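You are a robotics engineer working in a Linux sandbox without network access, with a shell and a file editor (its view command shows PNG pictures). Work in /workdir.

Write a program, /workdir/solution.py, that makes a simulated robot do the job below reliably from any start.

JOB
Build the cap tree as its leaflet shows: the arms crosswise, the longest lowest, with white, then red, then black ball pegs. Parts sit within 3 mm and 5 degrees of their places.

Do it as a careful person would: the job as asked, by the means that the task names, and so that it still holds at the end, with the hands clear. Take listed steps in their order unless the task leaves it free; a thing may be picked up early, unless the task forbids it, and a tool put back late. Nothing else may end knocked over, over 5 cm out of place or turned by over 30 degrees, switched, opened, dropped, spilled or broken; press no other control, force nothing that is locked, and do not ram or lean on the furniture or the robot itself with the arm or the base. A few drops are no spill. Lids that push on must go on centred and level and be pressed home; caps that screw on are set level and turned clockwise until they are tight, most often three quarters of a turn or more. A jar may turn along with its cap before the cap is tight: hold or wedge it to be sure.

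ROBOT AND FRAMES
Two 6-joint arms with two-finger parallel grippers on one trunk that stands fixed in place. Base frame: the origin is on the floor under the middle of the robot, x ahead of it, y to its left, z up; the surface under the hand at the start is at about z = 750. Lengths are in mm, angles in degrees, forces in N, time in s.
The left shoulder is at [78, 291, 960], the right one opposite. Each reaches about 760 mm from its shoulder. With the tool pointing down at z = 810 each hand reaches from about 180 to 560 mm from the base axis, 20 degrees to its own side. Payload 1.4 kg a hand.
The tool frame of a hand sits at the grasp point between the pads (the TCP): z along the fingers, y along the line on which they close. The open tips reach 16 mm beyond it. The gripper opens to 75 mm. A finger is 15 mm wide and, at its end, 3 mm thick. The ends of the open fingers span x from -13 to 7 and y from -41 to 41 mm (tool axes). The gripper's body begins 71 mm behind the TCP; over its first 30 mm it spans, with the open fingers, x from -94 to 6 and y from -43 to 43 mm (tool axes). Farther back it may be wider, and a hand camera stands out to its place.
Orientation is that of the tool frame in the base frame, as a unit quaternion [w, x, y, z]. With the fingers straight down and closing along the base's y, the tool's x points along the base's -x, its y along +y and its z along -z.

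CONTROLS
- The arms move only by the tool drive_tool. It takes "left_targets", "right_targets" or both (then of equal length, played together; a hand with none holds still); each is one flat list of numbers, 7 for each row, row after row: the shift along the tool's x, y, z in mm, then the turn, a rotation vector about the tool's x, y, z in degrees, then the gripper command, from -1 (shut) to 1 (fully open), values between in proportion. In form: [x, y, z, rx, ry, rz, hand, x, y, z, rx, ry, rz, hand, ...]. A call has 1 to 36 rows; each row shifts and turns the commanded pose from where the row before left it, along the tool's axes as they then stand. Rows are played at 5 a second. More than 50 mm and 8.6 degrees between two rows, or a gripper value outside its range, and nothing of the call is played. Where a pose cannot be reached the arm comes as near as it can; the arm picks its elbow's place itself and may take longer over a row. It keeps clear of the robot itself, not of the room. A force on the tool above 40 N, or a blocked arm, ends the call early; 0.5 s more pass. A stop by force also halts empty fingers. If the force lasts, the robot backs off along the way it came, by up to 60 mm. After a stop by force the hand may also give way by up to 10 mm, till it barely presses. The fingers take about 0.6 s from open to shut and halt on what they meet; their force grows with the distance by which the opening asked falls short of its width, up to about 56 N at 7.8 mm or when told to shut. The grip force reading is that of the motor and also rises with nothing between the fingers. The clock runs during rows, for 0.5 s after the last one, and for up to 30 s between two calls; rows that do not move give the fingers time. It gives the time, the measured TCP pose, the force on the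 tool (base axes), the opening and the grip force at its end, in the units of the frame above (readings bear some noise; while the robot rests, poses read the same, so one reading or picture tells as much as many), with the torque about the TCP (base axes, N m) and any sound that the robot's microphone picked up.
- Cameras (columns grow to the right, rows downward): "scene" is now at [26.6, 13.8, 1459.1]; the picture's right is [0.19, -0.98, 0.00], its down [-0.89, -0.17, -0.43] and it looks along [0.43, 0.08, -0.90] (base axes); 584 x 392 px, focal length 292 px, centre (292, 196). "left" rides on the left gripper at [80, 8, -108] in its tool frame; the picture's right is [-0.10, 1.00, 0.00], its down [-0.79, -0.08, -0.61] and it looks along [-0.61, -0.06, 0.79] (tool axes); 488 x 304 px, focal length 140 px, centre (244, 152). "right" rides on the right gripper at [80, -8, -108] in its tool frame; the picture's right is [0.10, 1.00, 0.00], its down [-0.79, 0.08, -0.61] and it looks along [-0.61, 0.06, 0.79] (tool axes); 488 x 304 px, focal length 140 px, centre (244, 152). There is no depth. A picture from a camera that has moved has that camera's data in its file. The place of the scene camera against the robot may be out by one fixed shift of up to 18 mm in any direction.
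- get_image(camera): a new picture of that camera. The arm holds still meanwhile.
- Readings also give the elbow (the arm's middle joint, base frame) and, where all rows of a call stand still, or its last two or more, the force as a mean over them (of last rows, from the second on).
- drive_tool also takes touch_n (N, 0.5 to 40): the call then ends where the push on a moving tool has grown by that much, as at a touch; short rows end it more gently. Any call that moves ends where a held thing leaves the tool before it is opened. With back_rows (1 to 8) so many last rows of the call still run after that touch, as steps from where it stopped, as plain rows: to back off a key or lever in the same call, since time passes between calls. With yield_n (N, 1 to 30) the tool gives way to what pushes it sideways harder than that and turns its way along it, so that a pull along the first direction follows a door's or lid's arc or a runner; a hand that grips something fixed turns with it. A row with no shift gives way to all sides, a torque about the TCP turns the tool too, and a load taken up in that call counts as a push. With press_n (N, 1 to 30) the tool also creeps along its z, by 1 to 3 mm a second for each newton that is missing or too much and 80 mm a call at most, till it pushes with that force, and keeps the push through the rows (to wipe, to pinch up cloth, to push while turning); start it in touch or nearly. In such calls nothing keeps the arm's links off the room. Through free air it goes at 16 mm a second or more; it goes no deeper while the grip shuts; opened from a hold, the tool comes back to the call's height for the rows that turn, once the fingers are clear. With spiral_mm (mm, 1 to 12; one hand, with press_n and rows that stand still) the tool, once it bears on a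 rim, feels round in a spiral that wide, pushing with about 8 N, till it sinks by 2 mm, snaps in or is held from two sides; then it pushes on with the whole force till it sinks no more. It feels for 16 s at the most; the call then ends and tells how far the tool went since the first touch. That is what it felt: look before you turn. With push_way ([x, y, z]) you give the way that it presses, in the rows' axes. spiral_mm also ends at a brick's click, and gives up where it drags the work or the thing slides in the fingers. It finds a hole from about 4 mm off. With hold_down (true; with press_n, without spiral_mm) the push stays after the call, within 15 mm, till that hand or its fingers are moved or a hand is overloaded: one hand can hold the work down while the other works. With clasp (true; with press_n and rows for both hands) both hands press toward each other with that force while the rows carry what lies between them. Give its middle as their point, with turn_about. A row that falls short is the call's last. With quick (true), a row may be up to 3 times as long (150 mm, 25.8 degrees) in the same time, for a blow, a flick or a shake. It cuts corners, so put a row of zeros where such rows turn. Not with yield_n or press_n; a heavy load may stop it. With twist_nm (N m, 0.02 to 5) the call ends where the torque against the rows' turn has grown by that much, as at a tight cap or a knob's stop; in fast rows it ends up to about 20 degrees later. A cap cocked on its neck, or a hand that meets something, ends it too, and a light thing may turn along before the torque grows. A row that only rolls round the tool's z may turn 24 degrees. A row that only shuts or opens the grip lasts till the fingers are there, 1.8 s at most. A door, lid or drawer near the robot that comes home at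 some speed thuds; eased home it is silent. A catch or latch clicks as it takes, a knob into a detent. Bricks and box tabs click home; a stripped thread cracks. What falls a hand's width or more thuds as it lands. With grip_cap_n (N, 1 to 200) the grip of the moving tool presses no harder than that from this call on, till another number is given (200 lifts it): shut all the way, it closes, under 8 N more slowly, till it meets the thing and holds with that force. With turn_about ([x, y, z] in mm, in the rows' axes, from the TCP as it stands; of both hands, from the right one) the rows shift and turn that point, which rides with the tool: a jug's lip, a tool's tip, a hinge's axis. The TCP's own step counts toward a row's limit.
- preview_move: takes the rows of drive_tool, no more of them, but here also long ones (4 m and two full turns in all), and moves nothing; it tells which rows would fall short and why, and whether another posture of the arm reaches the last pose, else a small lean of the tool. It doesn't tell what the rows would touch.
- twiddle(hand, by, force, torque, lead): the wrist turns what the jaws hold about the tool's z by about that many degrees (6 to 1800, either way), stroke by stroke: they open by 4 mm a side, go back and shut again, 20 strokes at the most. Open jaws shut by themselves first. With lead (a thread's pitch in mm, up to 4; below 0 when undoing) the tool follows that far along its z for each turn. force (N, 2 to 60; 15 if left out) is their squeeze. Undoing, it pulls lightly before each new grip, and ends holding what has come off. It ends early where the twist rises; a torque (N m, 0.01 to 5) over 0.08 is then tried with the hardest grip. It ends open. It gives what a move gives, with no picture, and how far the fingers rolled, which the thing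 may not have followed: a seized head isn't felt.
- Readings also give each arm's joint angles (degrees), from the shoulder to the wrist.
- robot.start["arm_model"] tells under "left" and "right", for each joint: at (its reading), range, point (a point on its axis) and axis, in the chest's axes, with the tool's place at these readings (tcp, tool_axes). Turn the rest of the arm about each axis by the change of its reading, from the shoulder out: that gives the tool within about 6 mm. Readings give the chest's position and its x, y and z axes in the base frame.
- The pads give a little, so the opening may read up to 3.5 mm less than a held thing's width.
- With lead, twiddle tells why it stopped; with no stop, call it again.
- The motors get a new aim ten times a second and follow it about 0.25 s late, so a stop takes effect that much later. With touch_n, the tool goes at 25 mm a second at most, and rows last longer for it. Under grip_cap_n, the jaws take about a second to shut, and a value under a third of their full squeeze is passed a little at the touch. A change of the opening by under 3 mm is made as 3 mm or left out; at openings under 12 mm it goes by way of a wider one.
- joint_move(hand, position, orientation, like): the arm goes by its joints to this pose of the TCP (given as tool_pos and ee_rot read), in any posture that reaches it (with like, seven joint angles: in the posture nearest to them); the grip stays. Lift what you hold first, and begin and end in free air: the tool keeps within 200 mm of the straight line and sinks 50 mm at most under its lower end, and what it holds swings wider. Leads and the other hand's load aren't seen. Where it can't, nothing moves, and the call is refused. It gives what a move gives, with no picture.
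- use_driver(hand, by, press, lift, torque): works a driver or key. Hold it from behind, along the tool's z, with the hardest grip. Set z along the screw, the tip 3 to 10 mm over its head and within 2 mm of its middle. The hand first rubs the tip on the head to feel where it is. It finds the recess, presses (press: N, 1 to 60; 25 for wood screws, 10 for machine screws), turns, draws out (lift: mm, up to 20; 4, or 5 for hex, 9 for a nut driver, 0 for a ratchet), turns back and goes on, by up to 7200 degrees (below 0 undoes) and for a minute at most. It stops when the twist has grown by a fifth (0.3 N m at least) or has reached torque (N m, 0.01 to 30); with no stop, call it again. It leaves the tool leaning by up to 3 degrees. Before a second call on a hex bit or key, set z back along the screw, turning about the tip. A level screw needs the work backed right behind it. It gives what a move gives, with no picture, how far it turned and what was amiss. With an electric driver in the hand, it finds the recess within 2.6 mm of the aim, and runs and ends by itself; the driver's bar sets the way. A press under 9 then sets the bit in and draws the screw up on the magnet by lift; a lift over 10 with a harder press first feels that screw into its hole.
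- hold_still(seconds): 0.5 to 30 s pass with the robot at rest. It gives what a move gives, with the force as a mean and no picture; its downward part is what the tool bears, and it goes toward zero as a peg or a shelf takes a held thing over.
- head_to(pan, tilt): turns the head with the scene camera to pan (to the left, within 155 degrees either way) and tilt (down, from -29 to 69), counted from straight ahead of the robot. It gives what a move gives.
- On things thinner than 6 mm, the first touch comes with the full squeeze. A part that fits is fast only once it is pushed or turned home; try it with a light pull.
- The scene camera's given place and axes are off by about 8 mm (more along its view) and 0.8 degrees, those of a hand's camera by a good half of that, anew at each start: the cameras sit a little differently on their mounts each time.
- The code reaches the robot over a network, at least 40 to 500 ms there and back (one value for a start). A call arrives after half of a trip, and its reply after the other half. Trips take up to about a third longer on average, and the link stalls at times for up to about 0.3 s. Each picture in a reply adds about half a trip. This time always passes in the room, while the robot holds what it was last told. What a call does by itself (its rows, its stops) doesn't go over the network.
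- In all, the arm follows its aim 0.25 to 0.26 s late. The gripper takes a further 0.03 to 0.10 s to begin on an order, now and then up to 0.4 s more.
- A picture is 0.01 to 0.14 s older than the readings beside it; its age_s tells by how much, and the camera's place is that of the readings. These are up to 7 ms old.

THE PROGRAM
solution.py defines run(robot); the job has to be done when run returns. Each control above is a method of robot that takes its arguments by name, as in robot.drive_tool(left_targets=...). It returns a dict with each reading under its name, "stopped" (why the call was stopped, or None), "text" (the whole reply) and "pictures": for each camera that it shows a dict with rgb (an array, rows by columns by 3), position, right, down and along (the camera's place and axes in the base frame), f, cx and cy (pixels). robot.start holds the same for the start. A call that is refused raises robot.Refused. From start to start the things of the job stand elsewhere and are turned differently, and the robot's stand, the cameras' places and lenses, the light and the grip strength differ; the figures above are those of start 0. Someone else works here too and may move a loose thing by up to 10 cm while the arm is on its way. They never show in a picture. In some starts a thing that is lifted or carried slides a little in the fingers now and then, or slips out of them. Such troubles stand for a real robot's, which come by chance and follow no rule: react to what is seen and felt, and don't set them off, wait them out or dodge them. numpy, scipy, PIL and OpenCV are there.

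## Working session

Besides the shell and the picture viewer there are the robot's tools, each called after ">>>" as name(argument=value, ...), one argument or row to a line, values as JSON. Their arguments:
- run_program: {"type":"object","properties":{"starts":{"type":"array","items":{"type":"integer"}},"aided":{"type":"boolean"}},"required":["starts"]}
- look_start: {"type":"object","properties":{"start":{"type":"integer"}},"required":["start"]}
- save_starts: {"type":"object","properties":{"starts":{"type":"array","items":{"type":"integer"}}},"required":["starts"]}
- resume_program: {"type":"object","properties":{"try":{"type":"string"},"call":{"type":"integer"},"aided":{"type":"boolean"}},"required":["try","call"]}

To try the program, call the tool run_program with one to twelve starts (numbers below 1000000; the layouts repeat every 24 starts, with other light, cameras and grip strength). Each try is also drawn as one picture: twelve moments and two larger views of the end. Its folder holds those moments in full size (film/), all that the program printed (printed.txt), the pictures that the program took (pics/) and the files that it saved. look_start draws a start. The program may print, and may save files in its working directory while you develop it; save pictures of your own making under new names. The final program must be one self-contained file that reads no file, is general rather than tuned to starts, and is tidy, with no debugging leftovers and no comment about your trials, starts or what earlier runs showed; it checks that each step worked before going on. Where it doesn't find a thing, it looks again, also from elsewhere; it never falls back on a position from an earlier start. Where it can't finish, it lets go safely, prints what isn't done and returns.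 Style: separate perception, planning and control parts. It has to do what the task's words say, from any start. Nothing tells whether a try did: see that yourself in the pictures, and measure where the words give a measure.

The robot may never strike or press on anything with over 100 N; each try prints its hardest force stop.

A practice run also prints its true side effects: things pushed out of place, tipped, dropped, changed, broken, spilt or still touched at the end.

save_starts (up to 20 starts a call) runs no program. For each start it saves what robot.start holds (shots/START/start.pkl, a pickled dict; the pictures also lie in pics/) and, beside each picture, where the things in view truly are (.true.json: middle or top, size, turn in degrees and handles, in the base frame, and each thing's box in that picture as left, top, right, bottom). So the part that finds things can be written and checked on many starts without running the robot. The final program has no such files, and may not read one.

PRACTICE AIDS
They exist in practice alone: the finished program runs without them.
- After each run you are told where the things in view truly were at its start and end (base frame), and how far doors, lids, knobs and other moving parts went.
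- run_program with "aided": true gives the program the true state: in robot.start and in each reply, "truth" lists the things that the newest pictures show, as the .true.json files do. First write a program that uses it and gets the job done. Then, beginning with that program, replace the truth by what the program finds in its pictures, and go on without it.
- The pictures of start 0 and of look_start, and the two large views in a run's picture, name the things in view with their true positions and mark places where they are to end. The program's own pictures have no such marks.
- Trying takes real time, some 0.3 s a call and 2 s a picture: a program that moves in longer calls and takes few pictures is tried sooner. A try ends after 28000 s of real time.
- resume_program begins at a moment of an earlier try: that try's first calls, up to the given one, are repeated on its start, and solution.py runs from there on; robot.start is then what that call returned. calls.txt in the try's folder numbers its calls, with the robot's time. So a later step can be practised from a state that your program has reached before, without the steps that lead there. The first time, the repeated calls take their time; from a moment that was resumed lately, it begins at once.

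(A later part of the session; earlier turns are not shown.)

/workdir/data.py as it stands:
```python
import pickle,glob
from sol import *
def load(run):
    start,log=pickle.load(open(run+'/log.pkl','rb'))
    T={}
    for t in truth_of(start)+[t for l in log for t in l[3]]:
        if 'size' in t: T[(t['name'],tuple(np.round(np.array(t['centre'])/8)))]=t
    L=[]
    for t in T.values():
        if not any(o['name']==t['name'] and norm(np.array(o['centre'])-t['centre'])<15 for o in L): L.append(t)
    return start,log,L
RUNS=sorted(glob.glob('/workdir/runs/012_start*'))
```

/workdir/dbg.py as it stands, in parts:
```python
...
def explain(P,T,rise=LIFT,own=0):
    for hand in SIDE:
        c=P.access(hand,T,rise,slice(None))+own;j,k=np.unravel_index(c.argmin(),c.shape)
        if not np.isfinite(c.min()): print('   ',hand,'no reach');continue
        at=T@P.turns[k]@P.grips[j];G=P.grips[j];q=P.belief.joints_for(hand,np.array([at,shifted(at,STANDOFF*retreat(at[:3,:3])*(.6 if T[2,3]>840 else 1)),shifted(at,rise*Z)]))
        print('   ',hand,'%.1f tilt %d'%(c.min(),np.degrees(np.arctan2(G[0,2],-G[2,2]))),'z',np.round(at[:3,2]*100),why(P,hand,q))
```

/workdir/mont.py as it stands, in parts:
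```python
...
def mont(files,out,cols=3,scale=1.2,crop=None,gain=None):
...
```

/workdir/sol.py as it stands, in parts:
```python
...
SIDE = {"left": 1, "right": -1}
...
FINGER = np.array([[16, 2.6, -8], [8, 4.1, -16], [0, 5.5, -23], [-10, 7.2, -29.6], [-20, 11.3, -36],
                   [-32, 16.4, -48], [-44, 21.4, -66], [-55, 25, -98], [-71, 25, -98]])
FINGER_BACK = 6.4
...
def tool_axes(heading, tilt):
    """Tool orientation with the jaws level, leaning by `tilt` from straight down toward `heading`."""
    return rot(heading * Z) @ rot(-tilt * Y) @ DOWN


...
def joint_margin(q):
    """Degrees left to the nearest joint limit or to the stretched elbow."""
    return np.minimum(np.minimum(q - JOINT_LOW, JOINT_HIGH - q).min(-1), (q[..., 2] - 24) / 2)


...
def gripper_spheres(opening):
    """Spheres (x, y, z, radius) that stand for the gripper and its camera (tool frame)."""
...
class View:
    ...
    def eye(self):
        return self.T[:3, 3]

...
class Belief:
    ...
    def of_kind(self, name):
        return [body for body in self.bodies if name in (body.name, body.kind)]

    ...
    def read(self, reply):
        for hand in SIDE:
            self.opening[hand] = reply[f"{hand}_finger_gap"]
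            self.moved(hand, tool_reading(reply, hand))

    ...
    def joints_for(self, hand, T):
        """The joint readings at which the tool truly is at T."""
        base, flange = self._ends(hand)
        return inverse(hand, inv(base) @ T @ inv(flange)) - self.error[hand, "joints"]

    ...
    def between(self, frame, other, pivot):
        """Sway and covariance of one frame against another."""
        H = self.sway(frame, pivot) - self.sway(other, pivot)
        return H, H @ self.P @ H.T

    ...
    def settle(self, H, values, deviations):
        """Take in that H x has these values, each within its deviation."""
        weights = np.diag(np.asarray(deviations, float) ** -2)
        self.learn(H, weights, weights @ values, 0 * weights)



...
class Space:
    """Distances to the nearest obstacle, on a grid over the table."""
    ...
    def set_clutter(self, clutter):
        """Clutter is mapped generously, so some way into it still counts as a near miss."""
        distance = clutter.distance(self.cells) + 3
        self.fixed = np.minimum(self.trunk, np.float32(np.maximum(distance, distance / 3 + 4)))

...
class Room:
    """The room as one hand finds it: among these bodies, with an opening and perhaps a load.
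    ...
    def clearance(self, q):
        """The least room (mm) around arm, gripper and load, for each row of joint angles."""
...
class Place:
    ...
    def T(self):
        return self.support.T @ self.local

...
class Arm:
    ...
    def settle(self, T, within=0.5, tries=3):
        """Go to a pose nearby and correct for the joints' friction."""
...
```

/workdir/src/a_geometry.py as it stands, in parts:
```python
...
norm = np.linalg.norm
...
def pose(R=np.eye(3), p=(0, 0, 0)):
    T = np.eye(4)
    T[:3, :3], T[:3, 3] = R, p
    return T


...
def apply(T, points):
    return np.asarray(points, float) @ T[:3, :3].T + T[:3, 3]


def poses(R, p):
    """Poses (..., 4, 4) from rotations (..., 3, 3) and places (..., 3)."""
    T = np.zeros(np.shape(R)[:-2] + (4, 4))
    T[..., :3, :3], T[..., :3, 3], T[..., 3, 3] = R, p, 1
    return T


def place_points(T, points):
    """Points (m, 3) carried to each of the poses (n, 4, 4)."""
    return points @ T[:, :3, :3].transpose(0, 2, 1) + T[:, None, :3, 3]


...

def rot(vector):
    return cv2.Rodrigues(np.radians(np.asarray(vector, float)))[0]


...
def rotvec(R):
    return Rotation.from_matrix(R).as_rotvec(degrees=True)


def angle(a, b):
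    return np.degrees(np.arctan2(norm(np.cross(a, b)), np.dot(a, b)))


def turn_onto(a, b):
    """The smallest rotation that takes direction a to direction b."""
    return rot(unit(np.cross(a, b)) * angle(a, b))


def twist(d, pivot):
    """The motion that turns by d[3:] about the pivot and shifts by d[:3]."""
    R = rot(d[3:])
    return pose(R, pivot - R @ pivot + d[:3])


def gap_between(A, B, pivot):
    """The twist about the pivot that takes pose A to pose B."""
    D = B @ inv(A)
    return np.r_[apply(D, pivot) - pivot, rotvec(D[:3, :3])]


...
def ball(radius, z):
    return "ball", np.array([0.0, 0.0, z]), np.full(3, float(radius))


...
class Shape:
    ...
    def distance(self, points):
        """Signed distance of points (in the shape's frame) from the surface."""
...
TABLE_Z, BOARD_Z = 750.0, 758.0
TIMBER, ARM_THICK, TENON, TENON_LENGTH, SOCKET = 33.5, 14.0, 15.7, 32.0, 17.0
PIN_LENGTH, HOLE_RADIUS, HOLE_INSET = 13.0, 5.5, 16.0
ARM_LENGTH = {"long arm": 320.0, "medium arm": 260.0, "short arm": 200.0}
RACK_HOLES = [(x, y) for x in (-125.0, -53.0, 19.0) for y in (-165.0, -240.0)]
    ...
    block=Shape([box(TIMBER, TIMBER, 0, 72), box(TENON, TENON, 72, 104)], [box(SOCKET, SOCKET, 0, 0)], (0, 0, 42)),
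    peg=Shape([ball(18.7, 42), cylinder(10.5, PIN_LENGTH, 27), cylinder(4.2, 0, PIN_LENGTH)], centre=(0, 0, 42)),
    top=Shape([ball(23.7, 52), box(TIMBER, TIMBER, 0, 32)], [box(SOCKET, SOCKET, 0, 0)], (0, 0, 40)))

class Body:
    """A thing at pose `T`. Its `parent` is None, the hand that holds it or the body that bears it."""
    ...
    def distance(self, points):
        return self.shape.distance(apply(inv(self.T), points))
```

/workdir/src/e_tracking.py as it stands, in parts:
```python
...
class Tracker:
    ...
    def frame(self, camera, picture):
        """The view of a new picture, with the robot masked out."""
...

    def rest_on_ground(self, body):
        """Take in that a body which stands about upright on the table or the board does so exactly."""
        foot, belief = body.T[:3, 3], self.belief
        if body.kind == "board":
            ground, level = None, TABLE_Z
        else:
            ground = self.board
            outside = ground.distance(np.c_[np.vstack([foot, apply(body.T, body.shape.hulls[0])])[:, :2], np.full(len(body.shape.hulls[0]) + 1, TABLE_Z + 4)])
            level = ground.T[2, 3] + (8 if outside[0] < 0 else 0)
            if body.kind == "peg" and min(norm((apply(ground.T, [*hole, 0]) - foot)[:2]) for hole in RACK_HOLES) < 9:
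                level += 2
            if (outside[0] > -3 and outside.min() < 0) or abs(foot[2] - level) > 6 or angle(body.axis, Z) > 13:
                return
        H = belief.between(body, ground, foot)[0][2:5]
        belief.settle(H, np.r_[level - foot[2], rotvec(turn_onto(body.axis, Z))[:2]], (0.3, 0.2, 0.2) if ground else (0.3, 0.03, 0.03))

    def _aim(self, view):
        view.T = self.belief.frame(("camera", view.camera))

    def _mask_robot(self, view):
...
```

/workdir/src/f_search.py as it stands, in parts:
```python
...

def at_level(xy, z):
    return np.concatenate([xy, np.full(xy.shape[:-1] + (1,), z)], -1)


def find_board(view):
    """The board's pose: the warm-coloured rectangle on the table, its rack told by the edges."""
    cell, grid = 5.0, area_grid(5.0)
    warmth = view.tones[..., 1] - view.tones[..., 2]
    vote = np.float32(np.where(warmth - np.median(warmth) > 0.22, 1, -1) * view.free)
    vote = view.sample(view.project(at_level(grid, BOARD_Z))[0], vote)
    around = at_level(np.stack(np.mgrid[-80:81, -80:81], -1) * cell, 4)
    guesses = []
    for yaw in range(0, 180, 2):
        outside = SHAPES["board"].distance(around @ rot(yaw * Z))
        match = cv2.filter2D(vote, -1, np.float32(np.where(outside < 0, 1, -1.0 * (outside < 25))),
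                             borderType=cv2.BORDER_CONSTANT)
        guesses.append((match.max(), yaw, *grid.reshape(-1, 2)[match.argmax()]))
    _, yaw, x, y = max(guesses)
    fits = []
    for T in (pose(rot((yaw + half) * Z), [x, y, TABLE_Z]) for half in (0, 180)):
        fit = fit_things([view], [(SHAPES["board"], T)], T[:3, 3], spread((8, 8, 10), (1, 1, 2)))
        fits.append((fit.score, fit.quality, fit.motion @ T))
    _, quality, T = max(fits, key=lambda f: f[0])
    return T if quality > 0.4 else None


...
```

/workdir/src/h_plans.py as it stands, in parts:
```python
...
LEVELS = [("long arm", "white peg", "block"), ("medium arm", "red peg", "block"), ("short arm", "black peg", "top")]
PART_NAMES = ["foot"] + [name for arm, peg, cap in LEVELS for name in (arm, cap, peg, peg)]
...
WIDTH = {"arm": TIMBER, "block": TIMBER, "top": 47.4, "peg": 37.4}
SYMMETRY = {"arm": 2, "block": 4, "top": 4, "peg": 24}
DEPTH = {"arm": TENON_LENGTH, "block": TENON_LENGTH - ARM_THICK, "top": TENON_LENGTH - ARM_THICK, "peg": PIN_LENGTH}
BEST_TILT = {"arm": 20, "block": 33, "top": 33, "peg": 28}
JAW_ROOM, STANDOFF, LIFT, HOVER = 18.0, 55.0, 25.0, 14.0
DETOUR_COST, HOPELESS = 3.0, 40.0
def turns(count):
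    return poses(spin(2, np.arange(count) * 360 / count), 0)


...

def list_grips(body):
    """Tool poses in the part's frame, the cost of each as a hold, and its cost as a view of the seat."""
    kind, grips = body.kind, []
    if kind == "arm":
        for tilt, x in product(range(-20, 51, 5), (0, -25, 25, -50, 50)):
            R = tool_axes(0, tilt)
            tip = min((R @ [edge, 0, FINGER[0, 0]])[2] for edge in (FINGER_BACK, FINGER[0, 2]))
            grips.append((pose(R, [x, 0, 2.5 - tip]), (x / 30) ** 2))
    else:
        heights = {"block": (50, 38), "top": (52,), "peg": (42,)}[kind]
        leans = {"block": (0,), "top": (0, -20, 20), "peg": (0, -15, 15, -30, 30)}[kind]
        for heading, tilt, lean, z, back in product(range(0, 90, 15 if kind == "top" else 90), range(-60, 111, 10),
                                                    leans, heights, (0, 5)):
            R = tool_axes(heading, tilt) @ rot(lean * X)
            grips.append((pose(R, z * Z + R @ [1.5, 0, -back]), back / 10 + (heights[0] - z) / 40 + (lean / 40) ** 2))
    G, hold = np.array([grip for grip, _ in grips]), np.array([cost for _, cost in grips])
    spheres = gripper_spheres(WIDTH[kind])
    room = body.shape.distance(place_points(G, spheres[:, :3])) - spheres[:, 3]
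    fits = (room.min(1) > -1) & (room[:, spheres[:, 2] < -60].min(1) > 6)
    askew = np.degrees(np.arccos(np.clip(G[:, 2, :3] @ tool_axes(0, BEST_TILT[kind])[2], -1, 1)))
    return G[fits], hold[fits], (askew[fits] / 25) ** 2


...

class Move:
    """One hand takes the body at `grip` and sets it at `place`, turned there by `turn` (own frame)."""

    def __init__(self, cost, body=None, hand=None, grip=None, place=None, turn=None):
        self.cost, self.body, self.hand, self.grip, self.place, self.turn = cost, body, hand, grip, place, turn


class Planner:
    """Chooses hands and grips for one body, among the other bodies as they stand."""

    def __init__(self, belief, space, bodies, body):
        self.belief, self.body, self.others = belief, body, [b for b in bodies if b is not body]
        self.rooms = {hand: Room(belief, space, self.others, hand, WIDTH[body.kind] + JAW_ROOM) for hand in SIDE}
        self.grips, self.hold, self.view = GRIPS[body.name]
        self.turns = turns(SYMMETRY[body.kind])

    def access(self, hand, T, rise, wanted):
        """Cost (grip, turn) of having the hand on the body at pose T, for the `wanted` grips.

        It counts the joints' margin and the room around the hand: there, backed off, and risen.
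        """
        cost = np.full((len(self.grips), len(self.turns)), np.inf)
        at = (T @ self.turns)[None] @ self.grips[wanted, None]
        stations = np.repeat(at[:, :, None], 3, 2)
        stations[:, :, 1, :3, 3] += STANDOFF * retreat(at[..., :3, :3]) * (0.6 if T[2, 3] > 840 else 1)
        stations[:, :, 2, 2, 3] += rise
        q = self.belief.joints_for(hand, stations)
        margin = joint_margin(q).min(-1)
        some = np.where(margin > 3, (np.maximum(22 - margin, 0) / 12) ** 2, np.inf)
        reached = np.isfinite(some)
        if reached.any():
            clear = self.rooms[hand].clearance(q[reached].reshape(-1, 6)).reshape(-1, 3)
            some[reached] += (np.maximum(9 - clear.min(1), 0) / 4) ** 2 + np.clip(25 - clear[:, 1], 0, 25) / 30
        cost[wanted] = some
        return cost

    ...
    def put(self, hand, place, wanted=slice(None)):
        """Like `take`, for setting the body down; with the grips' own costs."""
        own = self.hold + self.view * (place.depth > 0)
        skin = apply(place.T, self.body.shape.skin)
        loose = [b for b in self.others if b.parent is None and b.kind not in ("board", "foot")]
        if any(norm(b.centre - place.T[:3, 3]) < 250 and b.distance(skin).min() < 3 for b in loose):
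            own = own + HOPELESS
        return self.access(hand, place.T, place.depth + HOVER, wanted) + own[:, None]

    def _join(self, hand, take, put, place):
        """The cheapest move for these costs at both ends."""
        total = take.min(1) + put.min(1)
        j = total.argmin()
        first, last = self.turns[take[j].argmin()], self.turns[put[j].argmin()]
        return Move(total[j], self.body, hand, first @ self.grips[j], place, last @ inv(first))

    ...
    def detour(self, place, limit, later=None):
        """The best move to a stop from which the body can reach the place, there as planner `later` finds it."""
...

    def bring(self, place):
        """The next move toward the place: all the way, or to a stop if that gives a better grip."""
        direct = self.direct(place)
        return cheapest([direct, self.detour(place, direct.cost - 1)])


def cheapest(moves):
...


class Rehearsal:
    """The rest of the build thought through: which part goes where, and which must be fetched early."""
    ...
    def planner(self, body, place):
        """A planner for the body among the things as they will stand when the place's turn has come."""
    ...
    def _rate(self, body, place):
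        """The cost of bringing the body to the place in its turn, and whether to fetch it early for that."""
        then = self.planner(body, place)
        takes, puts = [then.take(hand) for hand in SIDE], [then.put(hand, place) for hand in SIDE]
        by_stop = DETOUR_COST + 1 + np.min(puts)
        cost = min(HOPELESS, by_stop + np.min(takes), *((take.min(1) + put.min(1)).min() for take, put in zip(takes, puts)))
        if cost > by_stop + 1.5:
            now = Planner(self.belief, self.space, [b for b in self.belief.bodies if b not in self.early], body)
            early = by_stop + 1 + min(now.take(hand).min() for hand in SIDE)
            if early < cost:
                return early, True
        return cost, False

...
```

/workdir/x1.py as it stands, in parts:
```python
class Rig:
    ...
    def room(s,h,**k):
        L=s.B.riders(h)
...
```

View /workdir/start0/pics/000_scene.png

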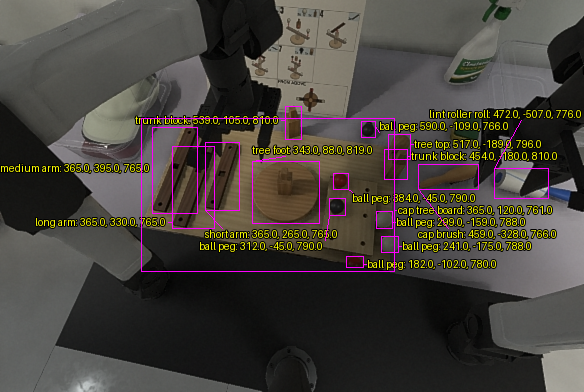

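```bash
cd /workdir; cat mont.py; cat > t10.py <<'E'
from data import *
from mont import mont
ims=[]
for n in ('29','39','38','41','46','34'):
    start,log,L=load('runs/012_start'+n)
    B,C=pickle.load(open('v/state%s.pkl'%n,'rb'))
    for b in B.of_kind('block'): print(n,b.centre,'axis',b.axis*100,'x',b.T[:3,0]*100,'y',b.T[:3,1]*100)
    ims.append(np.ascontiguousarray(log[0][2]['rgb'][20:260,100:480,2::-1]))
mont(ims,'v/h.png',3,1.4,gain=1.4)
E
python3 t10.py
```

```text
import cv2,numpy as np,sys,glob,os
def mont(files,out,cols=3,scale=1.2,crop=None,gain=None):
    ims=[]
    for f in files:
        i=cv2.imread(f) if isinstance(f,str) else f
        if crop: i=i[crop[1]:crop[3],crop[0]:crop[2]]
        g=gain or min(3,200/max(np.percentile(i,98),1))
        i=cv2.resize(np.clip(i*float(g),0,255).astype('uint8'),None,fx=scale,fy=scale,interpolation=cv2.INTER_CUBIC)
        if isinstance(f,str): cv2.putText(i,os.path.basename(f),(2,12),0,0.45,(0,255,255),1)
        ims.append(i)
    H=max(i.shape[0] for i in ims);W=max(i.shape[1] for i in ims)
    ims=[cv2.copyMakeBorder(i,0,H-i.shape[0],0,W-i.shape[1],0) for i in ims]
    while len(ims)%cols: ims.append(ims[0]*0)
    cv2.imwrite(out,np.vstack([np.hstack(ims[r:r+cols]) for r in range(0,len(ims),cols)]))
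29 [577.2 -77.5 768.1] axis [ 42.7 -90.4   2.7] x [   0.2   -2.9 -100. ] y [90.4 42.7 -1. ]
29 [ 281.2 -244.5  800.1] axis [  0.  -0. 100.] x [14.9 98.9  0. ] y [-98.9  14.9   0. ]
39 [625.1  96.5 768.4] axis [59.2 80.6  0.6] x [-80.4  59.2  -5.9] y [-5.1  3.  99.8]
39 [530.1 -87.2 800. ] axis [  0.  -0. 100.] x [-4.9 99.9  0. ] y [-99.9  -4.9   0. ]
38 [ 570.9 -104.9  800. ] axis [  0.   0. 100.] x [80.1 59.9 -0. ] y [-59.9  80.1   0. ]
38 [685.9 111.5 788.2] axis [82.5 -7.7 56. ] x [ 56.4   3.4 -82.5] y [ 4.4 99.6  7.2]
41 [ 575.6 -144.9  800. ] axis [ -0.   0. 100.] x [-65.7 -75.4   0. ] y [ 75.4 -65.7   0. ]
41 [672.3  15.7 791.2] axis [80.5  9.6 58.6] x [ 58.1   7.4 -81. ] y [-12.1  99.3   0.4]
46 [ 616.8 -105.4  800.4] axis [ -0.  -0. 100.] x [-32.1  94.7   0. ] y [-94.7 -32.1  -0. ]
46 [684.5  99.3 784.5] axis [84.6 33.3 41.6] x [ 37.3  18.9 -90.8] y [-38.1  92.4   3.6]
34 [567.3  78.2 800. ] axis [  0.  -0. 100.] x [-64.6 -76.3   0. ] y [ 76.3 -64.6  -0. ]
34 [ 357.6 -327.9  800. ] axis [ -0.  -0. 100.] x [ 96.1 -27.7   0. ] y [27.7 96.1  0. ]
```

View /workdir/v/h.png

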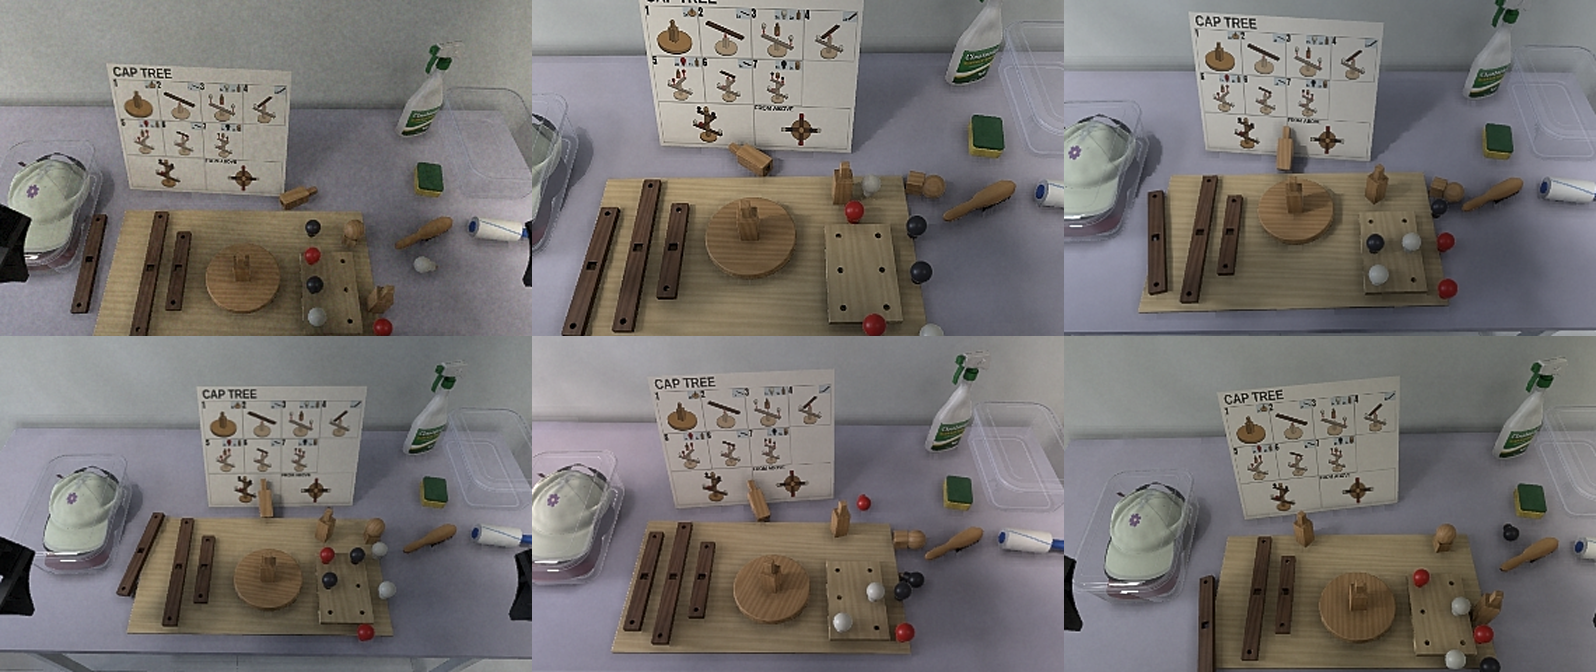

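```bash
cd /workdir; export OMP_NUM_THREADS=1; cat > t11.py <<'E'
from data import *
S=Space()
for n in ('29','39','38','41','46'):
    B,C=pickle.load(open('v/state%s.pkl'%n,'rb'));S.set_clutter(C)
    for b in B.bodies: b.shape=Body(b.name,b.T).shape
    b=max(B.of_kind('block'),key=lambda b:angle(b.axis,Z));print(n,b.centre,'foot',B.of_kind('foot')[0].T[:3,3],'board',B.of_kind('board')[0].T[:3,3])
    others=[o for o in B.bodies if o is not b]
    for hand in SIDE:
        res=[]
        for head in (0,-10,10,-20,20,-30,30,45):
          for lean in (0,-10,10,-20,20,-30,30):
            w=TIMBER*(np.cos(np.radians(head))+abs(np.sin(np.radians(head))))/np.cos(np.radians(lean))+20*abs(np.tan(np.radians(lean)))
            op=min(75,w+14);room=Room(B,S,others,hand,op) if not res else room
            sp=gripper_spheres(op);room.points,room.radii=sp[:,:3],sp[:,3]+np.clip(-sp[:,2]/14,0,6)
            par=[(f,t,z,back) for f in (0,90,180,270) for t in range(-170,181,10) for z in (16,26,38,50,60) for back in (0,5,9)]
            G=np.array([pose(R,z*Z+R@[1.5,0,-back]) for f,t,z,back in par for R in [rot((f+head)*Z)@rot(lean*X)@tool_axes(0,t)]])
            at=b.T@G;q=B.joints_for(hand,at);m=joint_margin(q);ok=np.flatnonzero(m>2)
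            res.append(None)
            if not len(ok): continue
            own=(b.shape.distance(place_points(G[ok],sp[:,:3]))-sp[:,3]).min(1)
            c=np.minimum(room.clearance(q[ok]),own+6);k=np.argmax(np.minimum(c,8)+np.minimum(m[ok],8)/2)
            if c[k]>2: res.append((abs(head)+abs(lean),head,lean,par[ok[k]][1:],'m%.0f c%.0f'%(m[ok[k]],c[k]),np.round(at[ok[k],:3,2]*100)))
        res=sorted([r for r in res if r],key=lambda r:r[0])
        for r in res[:6]: print('   ',hand,*r[1:])
E
time python3 t11.py
```

```text
29 [577.2 -77.5 768.1] foot [343.7  53.8 758.1] board [366.7  60.  750.1]
    left 0 -10 (130, 50, 9) m12 c3 [ 37. -55. -75.]
    left 10 0 (130, 38, 9) m18 c9 [ 40. -55. -74.]
    left 0 -20 (130, 60, 9) m10 c5 [ 46. -47. -75.]
    left 10 -10 (120, 38, 9) m8 c10 [ 43. -37. -83.]
    left 0 -30 (130, 60, 9) m11 c6 [ 53. -39. -75.]
    left 10 -20 (120, 38, 9) m10 c10 [ 49. -31. -81.]
    right 10 0 (-80, 38, 9) m3 c10 [  8.  20. -98.]
    right 0 20 (-120, 50, 5) m4 c2 [ 36. -38. -85.]
    right 10 -10 (120, 38, 9) m8 c10 [ 43. -37. -83.]
    right 10 10 (-110, 50, 9) m9 c9 [ 35. -24. -91.]
    right 20 0 (-90, 60, 9) m20 c8 [ 31.  12. -94.]
    right 0 -30 (-50, 50, 9) m10 c9 [  5.  62. -78.]
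39 [625.1  96.5 768.4] foot [430.7  89.5 758.2] board [411.6  88.4 750. ]
    left -10 0 (130, 26, 9) m4 c8 [ 53.  42. -74.]
    left 0 20 (130, 16, 9) m7 c3 [ 57.  33. -75.]
    left -10 -10 (-100, 50, 9) m7 c5 [ 31.  -1. -95.]
    left -10 10 (130, 26, 9) m14 c7 [ 61.  34. -72.]
    left -10 30 (120, 16, 9) m19 c5 [ 62.   9. -78.]
    right 0 10 (130, 16, 9) m6 c4 [ 50.  42. -75.]
    right -10 0 (130, 26, 9) m5 c8 [ 53.  42. -74.]
    right 0 20 (130, 16, 9) m7 c3 [ 57.  33. -75.]
    right -10 -10 (140, 50, 9) m4 c5 [ 46.  60. -65.]
    right -10 10 (130, 26, 9) m8 c7 [ 61.  34. -72.]
    right 10 10 (140, 16, 9) m16 c6 [ 50.  58. -65.]
38 [685.9 111.5 788.2] foot [521.9  78.3 758. ] board [468.9  74.5 750. ]
    left 0 10 (100, 38, 9) m10 c6 [ 69.  -1. -72.]
    left 0 20 (100, 38, 5) m9 c8 [ 69.  -4. -73.]
    left 0 30 (100, 26, 9) m13 c8 [ 68.  -6. -73.]
    left -10 20 (100, 38, 9) m13 c7 [ 67. -21. -72.]
    left 10 20 (100, 26, 9) m7 c5 [ 69.  13. -71.]
    left -10 30 (100, 26, 5) m16 c8 [ 65. -23. -72.]
41 [672.3  15.7 791.2] foot [431.5   4.6 757.9] board [467.5  22.1 750. ]
    left -10 0 (100, 38, 9) m9 c3 [ 72.  -8. -68.]
    left 0 -20 (110, 50, 9) m3 c5 [ 79.  22. -57.]
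    left 0 20 (110, 60, 5) m7 c5 [ 82.  -2. -57.]
    left -10 -10 (100, 38, 9) m9 c6 [ 72.  -5. -69.]
    left -10 10 (100, 38, 9) m9 c3 [ 72. -11. -68.]
    left 0 -30 (110, 38, 9) m4 c8 [ 76.  27. -59.]
    right 0 -20 (110, 50, 9) m9 c5 [ 79.  22. -57.]
    right 0 -30 (110, 38, 9) m12 c8 [ 76.  27. -59.]
    right 10 -20 (110, 38, 9) m16 c3 [ 75.  37. -54.]
    right 10 20 (110, 60, 9) m8 c4 [ 80.  15. -58.]
    right -10 -30 (120, 50, 9) m15 c4 [ 86.  20. -47.]
    right 10 -30 (100, 16, 9) m11 c8 [ 64.  34. -68.]
46 [684.5  99.3 784.5] foot [441.1  55.2 758.5] board [471.3  70.8 750.4]
    left 0 10 (120, 60, 9) m3 c3 [ 77.  25. -58.]
    left -10 0 (120, 60, 0) m10 c6 [ 80.  19. -57.]
    left 0 20 (120, 60, 0) m4 c9 [ 79.  16. -60.]
    left -10 -10 (120, 50, 0) m9 c8 [ 76.  27. -59.]
    left -10 10 (120, 60, 0) m13 c7 [ 82.  10. -56.]
    left -20 0 (100, 16, 5) m11 c9 [ 62.  -8. -78.]
real	0m50.329s
user	0m48.682s
sys	0m0.786s
```

```bash
cd /workdir; ls runs | tr '\n' ' ' | cut -c1-600; echo; f=$(ls -d runs/011_* | head -1); grep -E "^play" $f/log.txt | awk '$3>5' | cut -c1-150 | head -24; grep -E "^play|down" $f/log.txt | sed -n 14,34p | cut -c1-150; python3 - <<'E'
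import pickle
s,log=pickle.load(open('/workdir/runs/012_start29/log.pkl','rb'))
print([k for k in s]);print(log[2][3][:2] )
E
```

```text
002_start1 004_start0 005_start2 006_start18 006_start8 006_start9 007_start7 008_start7 009_start23 010_start23 011_start23 012_start24 012_start26 012_start28 012_start29 012_start34 012_start36 012_start38 012_start39 012_start41 012_start43 012_start44 012_start46 

play left 15 {} lag [ 1.3 -0.7  0.2  0.1  0.1 -0.1] F [ 0.3 -1.1  1. ] gap 75.00 None None
play right 13 {} lag [-1.6  0.5 -0.6 -0.2 -0.3  0.1] F [0.8 0.3 0.3] gap 75.00 None None
play left 12 {} lag [ 0.4  0.9 -0.2  0.3  0.1  0.1] F [-0.2  0.6  1.1] gap 55.90 None None
play left 13 {} lag [-0.  -0.7 -0.4 -0.1  0.  -0.2] F [ 0.1  0.  -0.9] gap 33.40 None None
play left 6 {} lag [ 0.5  0.4  2.8  0.4 -0.3  0.1] F [ 1.2 -1.  -1. ] gap 56.50 None None
play left 18 {} lag [ 0.5 -0.9  3.2  0.7 -0.2 -0.1] F [0.  0.1 0.7] gap 56.50 None None
play right 16 {} lag [-1.   0.7 -1.2  0.1 -0.1  0.3] F [ 1.2  0.6 -0.1] gap 55.90 None None
play right 6 {} lag [ 1.3 -0.   1.5 -0.1 -0.5 -0.1] F [-0.8 -0.1 -0.6] gap 36.40 None None
play right 12 {} lag [-0.9  0.5  0.3 -0.4 -0.4 -0. ] F [-4.1 -2.5 -1.1] gap 36.30 None None
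play right 6 {} lag [-0.5  2.6  1.5 -0.3 -0.4  0.3] F [ 0.3  0.3 -0.5] gap 56.20 None None
play right 15 {} lag [-0.6  1.   0.5 -0.3 -0.7 -0.1] F [0.1 0.7 0.5] gap 56.20 None None
play right 6 {} lag [ 1.1  2.2  2.3  0.  -0.7  0.3] F [ 0.2 -0.4 -0.8] gap 33.30 None None
play right 18 {} lag [-2.6  3.4  0.2  0.4 -0.4  0.6] F [-1.7 -1.1 -2.3] gap 33.30 None None
play right 6 {} lag [-1.2  2.7  0.6 -0.2 -0.5  0.2] F [-0.6 -0.4 -1.3] gap 56.20 None None
play right 27 {} lag [-0.9  2.  -1.2 -0.1 -0.4 -0.2] F [ 0.6 -0.1 -0.5] gap 56.20 None None
play right 6 {} lag [-0.1  2.1  0.7 -0.3 -0.6  0.2] F [ 0.   0.5 -1. ] gap 36.10 None None
play right 22 {} lag [-1.8  2.4 -1.2 -0.1 -0.5  0.2] F [-1.3 -4.5 -2.5] gap 36.10 None None
play right 6 {} lag [-1.4  6.6  4.5  2.2  0.8 -0. ] F [-0.2  1.3 -0.6] gap 56.10 None None
play right 26 {} lag [ -1.4   4.7 -18.1   1.9   0.7  -0.1] F [ 1.5 -0.6 -0.6] gap 56.10 None None
play left 1 {} lag [-0.1 -0.7 -0.8 -0.1 -0.1 -0.5] F [ 0.5 -0.9 -0.2] gap 33.40 None None
play left 1 {} lag [-0.1 -0.5  0.1 -0.2 -0.1 -0.1] F [ 1.9 -1.4 -1.5] gap 33.40 None None
play left 1 {} lag [-0.  -0.4  0.7 -0.3 -0.1  0.2] F [-0.1  0.7 -2.1] gap 33.40 None None
play left 1 {} lag [ 0.7 -1.  -0.  -0.3 -0.3 -0.1] F [ 0.9 -1.6 -0.8] gap 33.40 None None
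play left 1 {} lag [ 0.9 -0.5 -0.4 -0.  -0.2 -0.3] F [-0.8  0.6  0. ] gap 33.40 None None
play left 1 {} lag [-0.5 -1.  -0.2 -0.  -0.2 -0.3] F [-0.7  1.1 -1.2] gap 33.40 None None
play left 3 {'press_n': 6, 'spiral_mm': 5, 'push_way': [0.34538320431838937, 0.004552183242335374, 0.9384507018498571]} lag [ 4.1  4.8 33.9 -0.8  0.3 
play left 1 {} lag [ 0.3 -0.3 -2.8  0.2  0.1 -0.1] F [ 1.1 -0.2  9.7] gap 33.40 None None
  down [-1.3 -1.5 -1.3  0.7 -0.5 -0.2]
play left 1 {} lag [ 0.1 -0.3 -6.   0.4  0.3 -0. ] F [-1.8  2.3 16.3] gap 33.40 None None
  down [-1.  -1.6 -2.2  0.4 -0.7 -0.3]
play left 1 {} lag [ 0.3 -0.4 -8.8  0.4  0.3 -0. ] F [-3.5  3.8 23.4] gap 33.40 None None
  down [-1.2 -1.5 -3.4  0.4 -0.7 -0.3]
look 10 left down long_arm:0.89 board:0.72 foot:0.68 medium_arm:0.82 short_arm:0.94 top:0.88 None_peg:0.72 None_peg:0.70 None_peg:0.76 None_peg:0.75 N
play left 1 {} lag [ 0.3 -0.4 -8.8  0.4  0.3 -0. ] F [-2.7  2.4 23.3] gap 33.40 None None
play left 1 {} lag [-0.   0.  -2.1  0.4  0.2 -0. ] F [-3.2  3.1  5.5] gap 33.40 None None
play left 3 {} lag [ 0.6 -0.5  0.4  0.2 -0.  -0.1] F [-1.   0.9  0.6] gap 56.50 None None
play left 6 {} lag [ 0.5  0.4  2.8  0.4 -0.3  0.1] F [ 1.2 -1.  -1. ] gap 56.50 None None
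play left 18 {} lag [ 0.5 -0.9  3.2  0.7 -0.2 -0.1] F [0.  0.1 0.7] gap 56.50 None None
play right 3 {} lag [-0.4  0.8 -0.4 -0.1 -0.3  0.1] F [-0.2 -0.5 -0.2] gap 55.90 None None
play right 16 {} lag [-1.   0.7 -1.2  0.1 -0.1  0.3] F [ 1.2  0.6 -0.1] gap 55.90 None None
['stopped', 'text', 'time_s', 'left_tool_pos', 'left_ee_rot', 'left_ft_force', 'left_moment', 'left_finger_gap', 'left_finger_force', 'left_joint angles', 'left_elbow', 'right_tool_pos', 'right_ee_rot', 'right_ft_force', 'right_moment', 'right_finger_gap', 'right_finger_force', 'right_joint angles', 'right_elbow', 'chest position', 'chest axes', 'head pan, tilt', 'truth', 'pictures', 'arm_model']
[{'name': 'tree foot', 'centre': [340.0, 63.0, 819.0], 'size': [170.0, 170.0, 122.0], 'yaw': 91.0, 'tilt': 0, 'foot_top_z': [758.0, 880.0]}, {'name': 'long arm', 'centre': [362.0, 280.0, 765.0], 'size': [320.0, 34.0, 14.0], 'yaw': 0.0, 'tilt': 0, 'foot_top_z': [758.0, 772.0]}]
```

```bash
cd /workdir; cp -r src old/src_ctx3; python3 - <<'E'
import re
def sub(f,a,b,n=1):
    s=open('src/'+f).read();assert s.count(a)>=1,(f,a);open('src/'+f,'w').write(s.replace(a,b) if n==0 else s.replace(a,b,n))
s=open('src/e_tracking.py').read()
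a=s.index('    def rest_on_ground');b=s.index('    def _aim')
s=s[:a]+'''    def rest_on_ground(self, body):
        """Take in that a body which stands about upright on the table or the board does so exactly."""
        base, board = body.T[:3, 3], self.board
        ground, level, deviations = None, TABLE_Z, (0.3, 0.03, 0.03)
        if body is not board:
            sole = body.shape.skin[body.shape.skin[:, 2] < 0.5]
            outside = board.distance(at_level(apply(body.T, sole)[:, :2], board.T[2, 3] + 4))
            on_board, off_board = (outside < 0).mean() > 0.6, outside.min() > 2
            in_rack = min(norm((apply(board.T, [*hole, 0]) - base)[:2]) for hole in RACK_HOLES) < 9
            ground, deviations = board, (0.3, 0.2, 0.2)
            level = board.T[2, 3] + 8 * on_board + 2 * (in_rack and body.kind == "peg")
            if not (on_board or off_board) or abs(base[2] - level) > 6 or angle(body.axis, Z) > 12:
                return
            if body.kind == "peg":
                deviations = (0.3, 3, 3)
        H = self.belief.between(body, ground, base)[0][2:5]
        self.belief.settle(H, np.r_[level - base[2], rotvec(turn_onto(body.axis, Z))[:2]], deviations)

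'''+s[b:]
open('src/e_tracking.py','w').write(s)
s=open('src/f_search.py').read()
a=s.index('def at_level');b=s.index('def find_board');fn=s[a:b]
open('src/f_search.py','w').write(s[:a]+s[b:])
sub('a_geometry.py','def rot(vector):',fn+'def rot(vector):')
sub('a_geometry.py','= 33.5, 14.0, 15.7,','= 33.8, 14.0, 15.8,')
sub('a_geometry.py','ball(18.7, 42)','ball(18.85, 42)')
sub('a_geometry.py','ball(23.7, 52)','ball(23.85, 52)')

s=open('src/h_plans.py').read()
a=s.index('def list_grips');b=s.index('class Move:')
s=s[:a]+'''class Grips:
    """Tool poses in a part's frame. `hold` is the cost of each as a hold, `seat` its cost for seating the part."""

    def __init__(self, kind, G, hold, opening):
        self.poses, self.hold, self.opening = G, hold, opening
        askew = np.degrees(np.arccos(np.clip(G[:, 2, :3] @ tool_axes(0, BEST_TILT[kind])[2], -1, 1)))
        crooked = (kind == "block") & (np.abs(G[:, :2, 1]).max(1) < np.cos(np.radians(7)))
        self.seat = (askew / 25) ** 2 + HOPELESS * crooked

    @classmethod
    def sift(cls, name, grips, opening):
        """Those of the (pose, cost) grips in which only the pads touch the part."""
        body = Body(name, np.eye(4))
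        G, hold = np.array([grip for grip, _ in grips]), np.array([cost for _, cost in grips])
        spheres = gripper_spheres(opening - JAW_ROOM)
        room = body.shape.distance(place_points(G, spheres[:, :3])) - spheres[:, 3]
        fits = (room.min(1) > -1) & (room[:, spheres[:, 2] < -60].min(1) > 6)
        return cls(body.kind, G[fits], hold[fits], opening)


def plain_grips(name):
    """Grips with the jaws square to a part's faces, or across its ball."""
    kind, grips = name.split()[-1], []
    if kind == "arm":
        for tilt, x, height in product(range(-20, 51, 5), (0, -25, 25, -50, 50), (2.5, 5)):
            R = tool_axes(0, tilt)
            tip = min((R @ [edge, 0, FINGER[0, 0]])[2] for edge in (FINGER_BACK, FINGER[0, 2]))
            grips.append((pose(R, [x, 0, height - tip]), (x / 30) ** 2 + (height - 2.5) / 2))
    else:
        heights = {"block": (50, 38), "top": (52,), "peg": (42,)}[kind]
        leans = {"block": (0,), "top": (0, -20, 20), "peg": (0, -15, 15, -30, 30)}[kind]
        for heading, tilt, lean, z, back in product(range(0, 90, 15 if kind == "top" else 90), range(-60, 111, 10),
                                                    leans, heights, (0, 5)):
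            R = tool_axes(heading, tilt) @ rot(lean * X)
            grips.append((pose(R, z * Z + R @ [1.5, 0, -back]), back / 10 + (heights[0] - z) / 40 + (lean / 40) ** 2))
    return Grips.sift(name, grips, WIDTH[kind] + JAW_ROOM)


def rough_block_grips():
    """Grips a little askew, for fetching a block that no plain grip reaches."""
    grips = []
    for roll, lean, tilt, z, back in product((0, -10, 10, -20, 20), (0, -12, 12, -24, 24), range(-130, 131, 10),
                                             (26, 40, 56), (2, 8)):
        if abs(roll) + abs(lean) < 35 and abs(tilt) >= 50:
            R = rot(roll * Z) @ rot(lean * X) @ tool_axes(0, tilt)
            grips.append((pose(R, z * Z + R @ [1.5, 0, -back]), (roll / 16) ** 2 + (lean / 18) ** 2 + back / 16))
    return Grips.sift("block", grips, TIMBER + JAW_ROOM + 12)


GRIPS = {name: plain_grips(name) for name in PART_NAMES[1:]}
ROUGH_GRIPS = {"block": rough_block_grips()}


class Place:
    """Where a part can be set: at pose `local` on a support, `depth` mm deep, or on the ground.

    A place of the tree has the foot as its support, and may be borne by the part at another place.
    """

    def __init__(self, name, support, local, depth=0.0, bearer=None):
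        self.name, self.support, self.local, self.depth = name, support, local, depth
        self.bearer, self.part = bearer, None

    @property
    def T(self):
        return self.support.T @ self.local

    @property
    def base(self):
        """The body that takes the part."""
        return self.bearer.part if self.bearer else self.support

    @property
    def seat(self):
        """The place as its bearer truly stands, turned toward the plan's heading as far as the play allows."""
        if not self.bearer:
            return self.T
        off = self.bearer.offset(self.bearer.part, self.bearer.T)
        return twist(off, self.bearer.T[:3, 3]) @ self.T @ pose(rot(-np.clip(off[5], -1.5, 1.5) * Z))

    def offset(self, body, T):
        """The twist from this place's pose T to the body, for the nearest of the body's equal poses."""
        gaps = [gap_between(turned, body.T, T[:3, 3]) for turned in T @ turns(SYMMETRY[body.kind])]
        gap = min(gaps, key=lambda g: norm(g[3:]))
        if body.kind == "peg":
            gap[3:] = rotvec(turn_onto(T[:3, 2], body.axis))
        return gap


def tree_places(foot, heading):
    """The tree's places in the leaflet's order."""
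    places, post = [], None

    def add(name, local, bearer):
        places.append(Place(name, foot, local, DEPTH[name.split()[-1]], bearer))
        return places[-1]

    for level, (arm, peg, cap) in enumerate(LEVELS):
        T = pose(rot((heading + 90 * level) * Z), (90 + 86 * level) * Z)
        crossbar = add(arm, T, post)
        post = add(cap, T @ pose(p=ARM_THICK * Z), post)
        for end in (1, -1):
            add(peg, T @ pose(p=[end * (ARM_LENGTH[arm] / 2 - HOLE_INSET), 0, ARM_THICK - PIN_LENGTH]), crossbar)
    return places


'''+s[b:]
s=s.replace('''    def __init__(self, cost, body=None, hand=None, grip=None, place=None, turn=None):
        self.cost, self.body, self.hand, self.grip, self.place, self.turn = cost, body, hand, grip, place, turn
''','''    def __init__(self, cost, body=None, hand=None, grip=None, opening=None, place=None, turn=None):
        self.cost, self.body, self.hand, self.grip, self.opening = cost, body, hand, grip, opening
        self.place, self.turn = place, turn
''')
s=s.replace('''    def __init__(self, belief, space, bodies, body):
        self.belief, self.body, self.others = belief, body, [b for b in bodies if b is not body]
        self.rooms = {hand: Room(belief, space, self.others, hand, WIDTH[body.kind] + JAW_ROOM) for hand in SIDE}
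        self.grips, self.hold, self.view = GRIPS[body.name]
        self.turns = turns(SYMMETRY[body.kind])
''','''    def __init__(self, belief, space, bodies, body, grips=None):
        self.belief, self.body, self.others = belief, body, [b for b in bodies if b is not body]
        self.grips, self.turns = grips or GRIPS[body.name], turns(SYMMETRY[body.kind])
        self.rooms = {hand: Room(belief, space, self.others, hand, self.grips.opening) for hand in SIDE}
''')
s=s.replace("np.full((len(self.grips), len(self.turns)), np.inf)","np.full((len(self.grips.poses), len(self.turns)), np.inf)")
s=s.replace("@ self.grips[wanted, None]","@ self.grips.poses[wanted, None]")
s=s.replace("own = self.hold + self.view * (place.depth > 0)","own = self.grips.hold + self.grips.seat * (place.depth > 0)")
s=s.replace("first @ self.grips[j], place,","first @ self.grips.poses[j], self.grips.opening, place,")
s=s.replace('''    def bring(self, place):
        """The next move toward the place: all the way, or to a stop if that gives a better grip."""
        direct = self.direct(place)
        return cheapest([direct, self.detour(place, direct.cost - 1)])
''','''    def fetch(self, place, limit, later=None):
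        """Like `detour`, with rough grips if the plain ones do badly."""
        move = self.detour(place, limit, later)
        if move.cost > DETOUR_COST + 6 and self.rough:
            move = cheapest([move, self.rough.detour(place, min(limit, move.cost), later or self)])
        return move

    def bring(self, place):
        """The next move toward the place: all the way, or to a stop if that gives a better grip."""
        direct = self.direct(place)
        return cheapest([direct, self.fetch(place, direct.cost - 1)])
''')
s=s.replace('''        self.rooms = {hand: Room(belief, space, self.others, hand, self.grips.opening) for hand in SIDE}
''','''        self.rooms = {hand: Room(belief, space, self.others, hand, self.grips.opening) for hand in SIDE}
        rough = not grips and ROUGH_GRIPS.get(body.name)
        self.rough = rough and Planner(belief, space, bodies, body, rough)
''')
s=s.replace('''            early = by_stop + 1 + min(now.take(hand).min() for hand in SIDE)
''','''            take = min(now.take(hand).min() for hand in SIDE)
            if take > 6 and now.rough:
                take = min(take, 2 + min(now.rough.take(hand).min() for hand in SIDE))
            early = by_stop + 1 + take
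''')
open('src/h_plans.py','w').write(s)
E
sed -i 's/G=P.grips\[j\]/G=P.grips.poses[j]/; s/@P.grips\[j\]/@P.grips.poses[j]/' dbg.py
cat > t7.py <<'E'
from data import *
import sys,time,sol
S=Space()
ab=lambda n:n[:1]+n.split()[-1][0]
print({k:len(g.poses) for k,g in {**GRIPS,'r':ROUGH_GRIPS['block']}.items()})
for n in sys.argv[1:]:
    B,C=pickle.load(open('v/state%s.pkl'%n,'rb'));foot=B.of_kind('foot')[0];S.set_clutter(C)
    for b in B.bodies: b.shape=Body(b.name,b.T).shape
    t=time.time();R=[Rehearsal(B,S,tree_places(foot,hd)) for hd in(0,90)];r=min(R,key=lambda r:r.cost)
    print(n,'yaw%4d'%((np.degrees(np.arctan2(r.places[0].T[1,0],r.places[0].T[0,0]))+90)%180-90),'%.0f/%.0f %.0fs'%(r.cost,max(x.cost for x in R),time.time()-t),' '.join('%s %.1f%s'%(ab(p.name),r.costs[p],'E' if r.parts[p] in r.early else '') for p in r.places),flush=True)
    for p in r.places:
        b=r.parts[p]
        if b in r.early:
            t=time.time();m=Planner(B,S,B.bodies,b).fetch(p,HOPELESS,r.planner(b,p))
            print('   early',b.name,b.centre,'%.1f %.0fs'%(m.cost,time.time()-t),*([m.hand,m.opening,m.place.T[:3,3],'tilt',int(angle(m.place.T[:3,2],Z))] if m.body else []))
E
export OMP_NUM_THREADS=1; python3 build.py; (python3 t6.py 0 1 2 3 4 5 >o1.txt 2>&1 & python3 t6.py 6 7 8 9 10 11 >o2.txt 2>&1; wait); cat o1.txt o2.txt | cut -c1-250; (python3 t7.py 29 39 34 24 26 28 >o1.txt 2>&1 & python3 t7.py 38 41 46 36 43 44 >o2.txt 2>&1; wait); cat o1.txt o2.txt
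```

```text
24 14 2+6s minmerit 0.66 
26 14 3+9s minmerit 0.57 
28 14 3+7s minmerit 0.60 
29 14 3+8s minmerit 0.62 
34 14 3+8s minmerit 0.65 
36 14 3+8s minmerit 0.65 
38 14 3+9s minmerit 0.65 block [-22.9   4.7 -18.4] dy0 tilt 124/57 m0.65
39 14 3+10s minmerit 0.55 
41 14 3+10s minmerit 0.65 
43 14 3+7s minmerit 0.62 
44 14 3+6s minmerit 0.67 black peg [-6.   5.3  8.4] dy0 tilt 0/0 m0.68
46 14 3+12s minmerit 0.57 block [ -34.1 -298.6  -39.3] dy10 tilt 89/0 m0.57
{'long arm': 142, 'block': 61, 'white peg': 170, 'medium arm': 144, 'red peg': 170, 'short arm': 148, 'top': 582, 'black peg': 170, 'r': 1306}
29 yaw   3 21/24 6s la 0.2 bb 0.0 wp 0.0 wp 0.7 ma 2.1 bb 7.1E rp 1.3 rp 0.4 sa 5.9E tt 0.5 bp 0.2 bp 2.1
   early block [577.4 -78.2 768.5] 7.4 1s right 63.8 [ 280.5 -341.4  750.1] tilt 0
   early short arm [365.9 204.  764.9] 4.4 0s left 51.8 [410.2 328.8 758.1] tilt 0
39 yaw   4 21/24 6s la 0.3 bb 0.1 wp 0.2 wp 0.0 ma 0.5 bb 11.1E rp 0.0 rp 0.0 sa 2.5 tt 4.2 bp 0.3 bp 1.6
   early block [625.6  96.2 768.2] 14.5 1s right 63.8 [ 282.6 -328.3  766.9] tilt 90
34 yaw   4 14/16 6s la 0.3 bb 0.0 wp 0.0 wp 0.0 ma 1.6 bb 0.0 rp 1.7 rp 0.0 sa 5.1 tt 0.1 bp 4.6 bp 0.6
24 yaw   7 20/23 7s la 0.3 bb 0.0 wp 0.0 wp 0.0 ma 0.3 bb 5.0E rp 2.4 rp 2.6 sa 3.4 tt 0.5 bp 1.3 bp 4.3
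   early block [545.2 109.1 800.1] 3.5 0s left 51.8 [270.4 500.8 750. ] tilt 0
26 yaw   1 19/54 5s la 0.3 bb 5.0E wp 0.8 wp 0.0 ma 1.3 bb 1.7 rp 0.0 rp 0.8 sa 2.1 tt 1.8 bp 0.8 bp 4.5
   early block [636.7  92.8 800. ] 3.5 0s left 51.8 [376.1 438.7 750.1] tilt 0
28 yaw  11 19/19 6s la 0.2 bb 0.0 wp 0.0 wp 0.1 ma 0.3 bb 0.1 rp 0.0 rp 4.4 sa 5.4 tt 3.7 bp 0.7 bp 4.0
{'long arm': 142, 'block': 61, 'white peg': 170, 'medium arm': 144, 'red peg': 170, 'short arm': 148, 'top': 582, 'black peg': 170, 'r': 1306}
38 yaw   2 37/68 6s la 0.4 bb 4.1 wp 1.3 wp 0.0 ma 2.9 bb 12.1E rp 0.2 rp 0.2 sa 1.8 tt 4.7 bp 0.2 bp 8.8
   early block [677.9 111.7 780.4] 10.9 1s left 63.8 [415.8  13.4 774.9] tilt 90
41 yaw  -4 20/25 6s la 0.2 bb 0.0 wp 0.5 wp 0.0 ma 1.1 bb 8.7E rp 0.0 rp 0.6 sa 5.7 tt 0.5 bp 0.2 bp 2.2
   early block [672.3  15.5 791. ] 11.6 1s right 63.8 [ 417.  -481.4  766.9] tilt 90
46 yaw -18 25/26 5s la 0.2 bb 0.1 wp 0.0 wp 0.8 ma 4.9 bb 4.6 rp 0.0 rp 7.5 sa 2.3 tt 1.9 bp 2.3 bp 0.6
36 yaw -79 26/27 5s la 0.3 bb 1.3 wp 0.0 wp 0.0 ma 0.8 bb 6.8E rp 0.8 rp 5.0E sa 7.0E tt 1.2 bp 2.4 bp 0.8
   early block [ 658.  -141.6  800.1] 6.0 1s right 51.8 [ 418.7 -384.   750.1] tilt 0
   early red peg [ 525.  -118.3  802.1] 3.0 0s right 55.4 [ 379.7 -188.5  760.1] tilt 0
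   early short arm [516.7 192.2 764.9] 5.5 0s left 51.8 [597.1 111.5 758.1] tilt 0
43 yaw  88 12/17 5s la 0.3 bb 0.7 wp 0.0 wp 0.0 ma 1.1 bb 0.4 rp 0.9 rp 0.0 sa 7.6E tt 0.5 bp 0.8 bp 0.2
   early short arm [461.1 150.2 765.4] 6.4 0s right 51.8 [ 390.5 -511.9  750.1] tilt 0
44 yaw   0 12/13 6s la 0.3 bb 0.1 wp 0.2 wp 0.0 ma 0.6 bb 0.0 rp 4.1 rp 0.0 sa 5.7 tt 0.1 bp 0.0 bp 0.9
```

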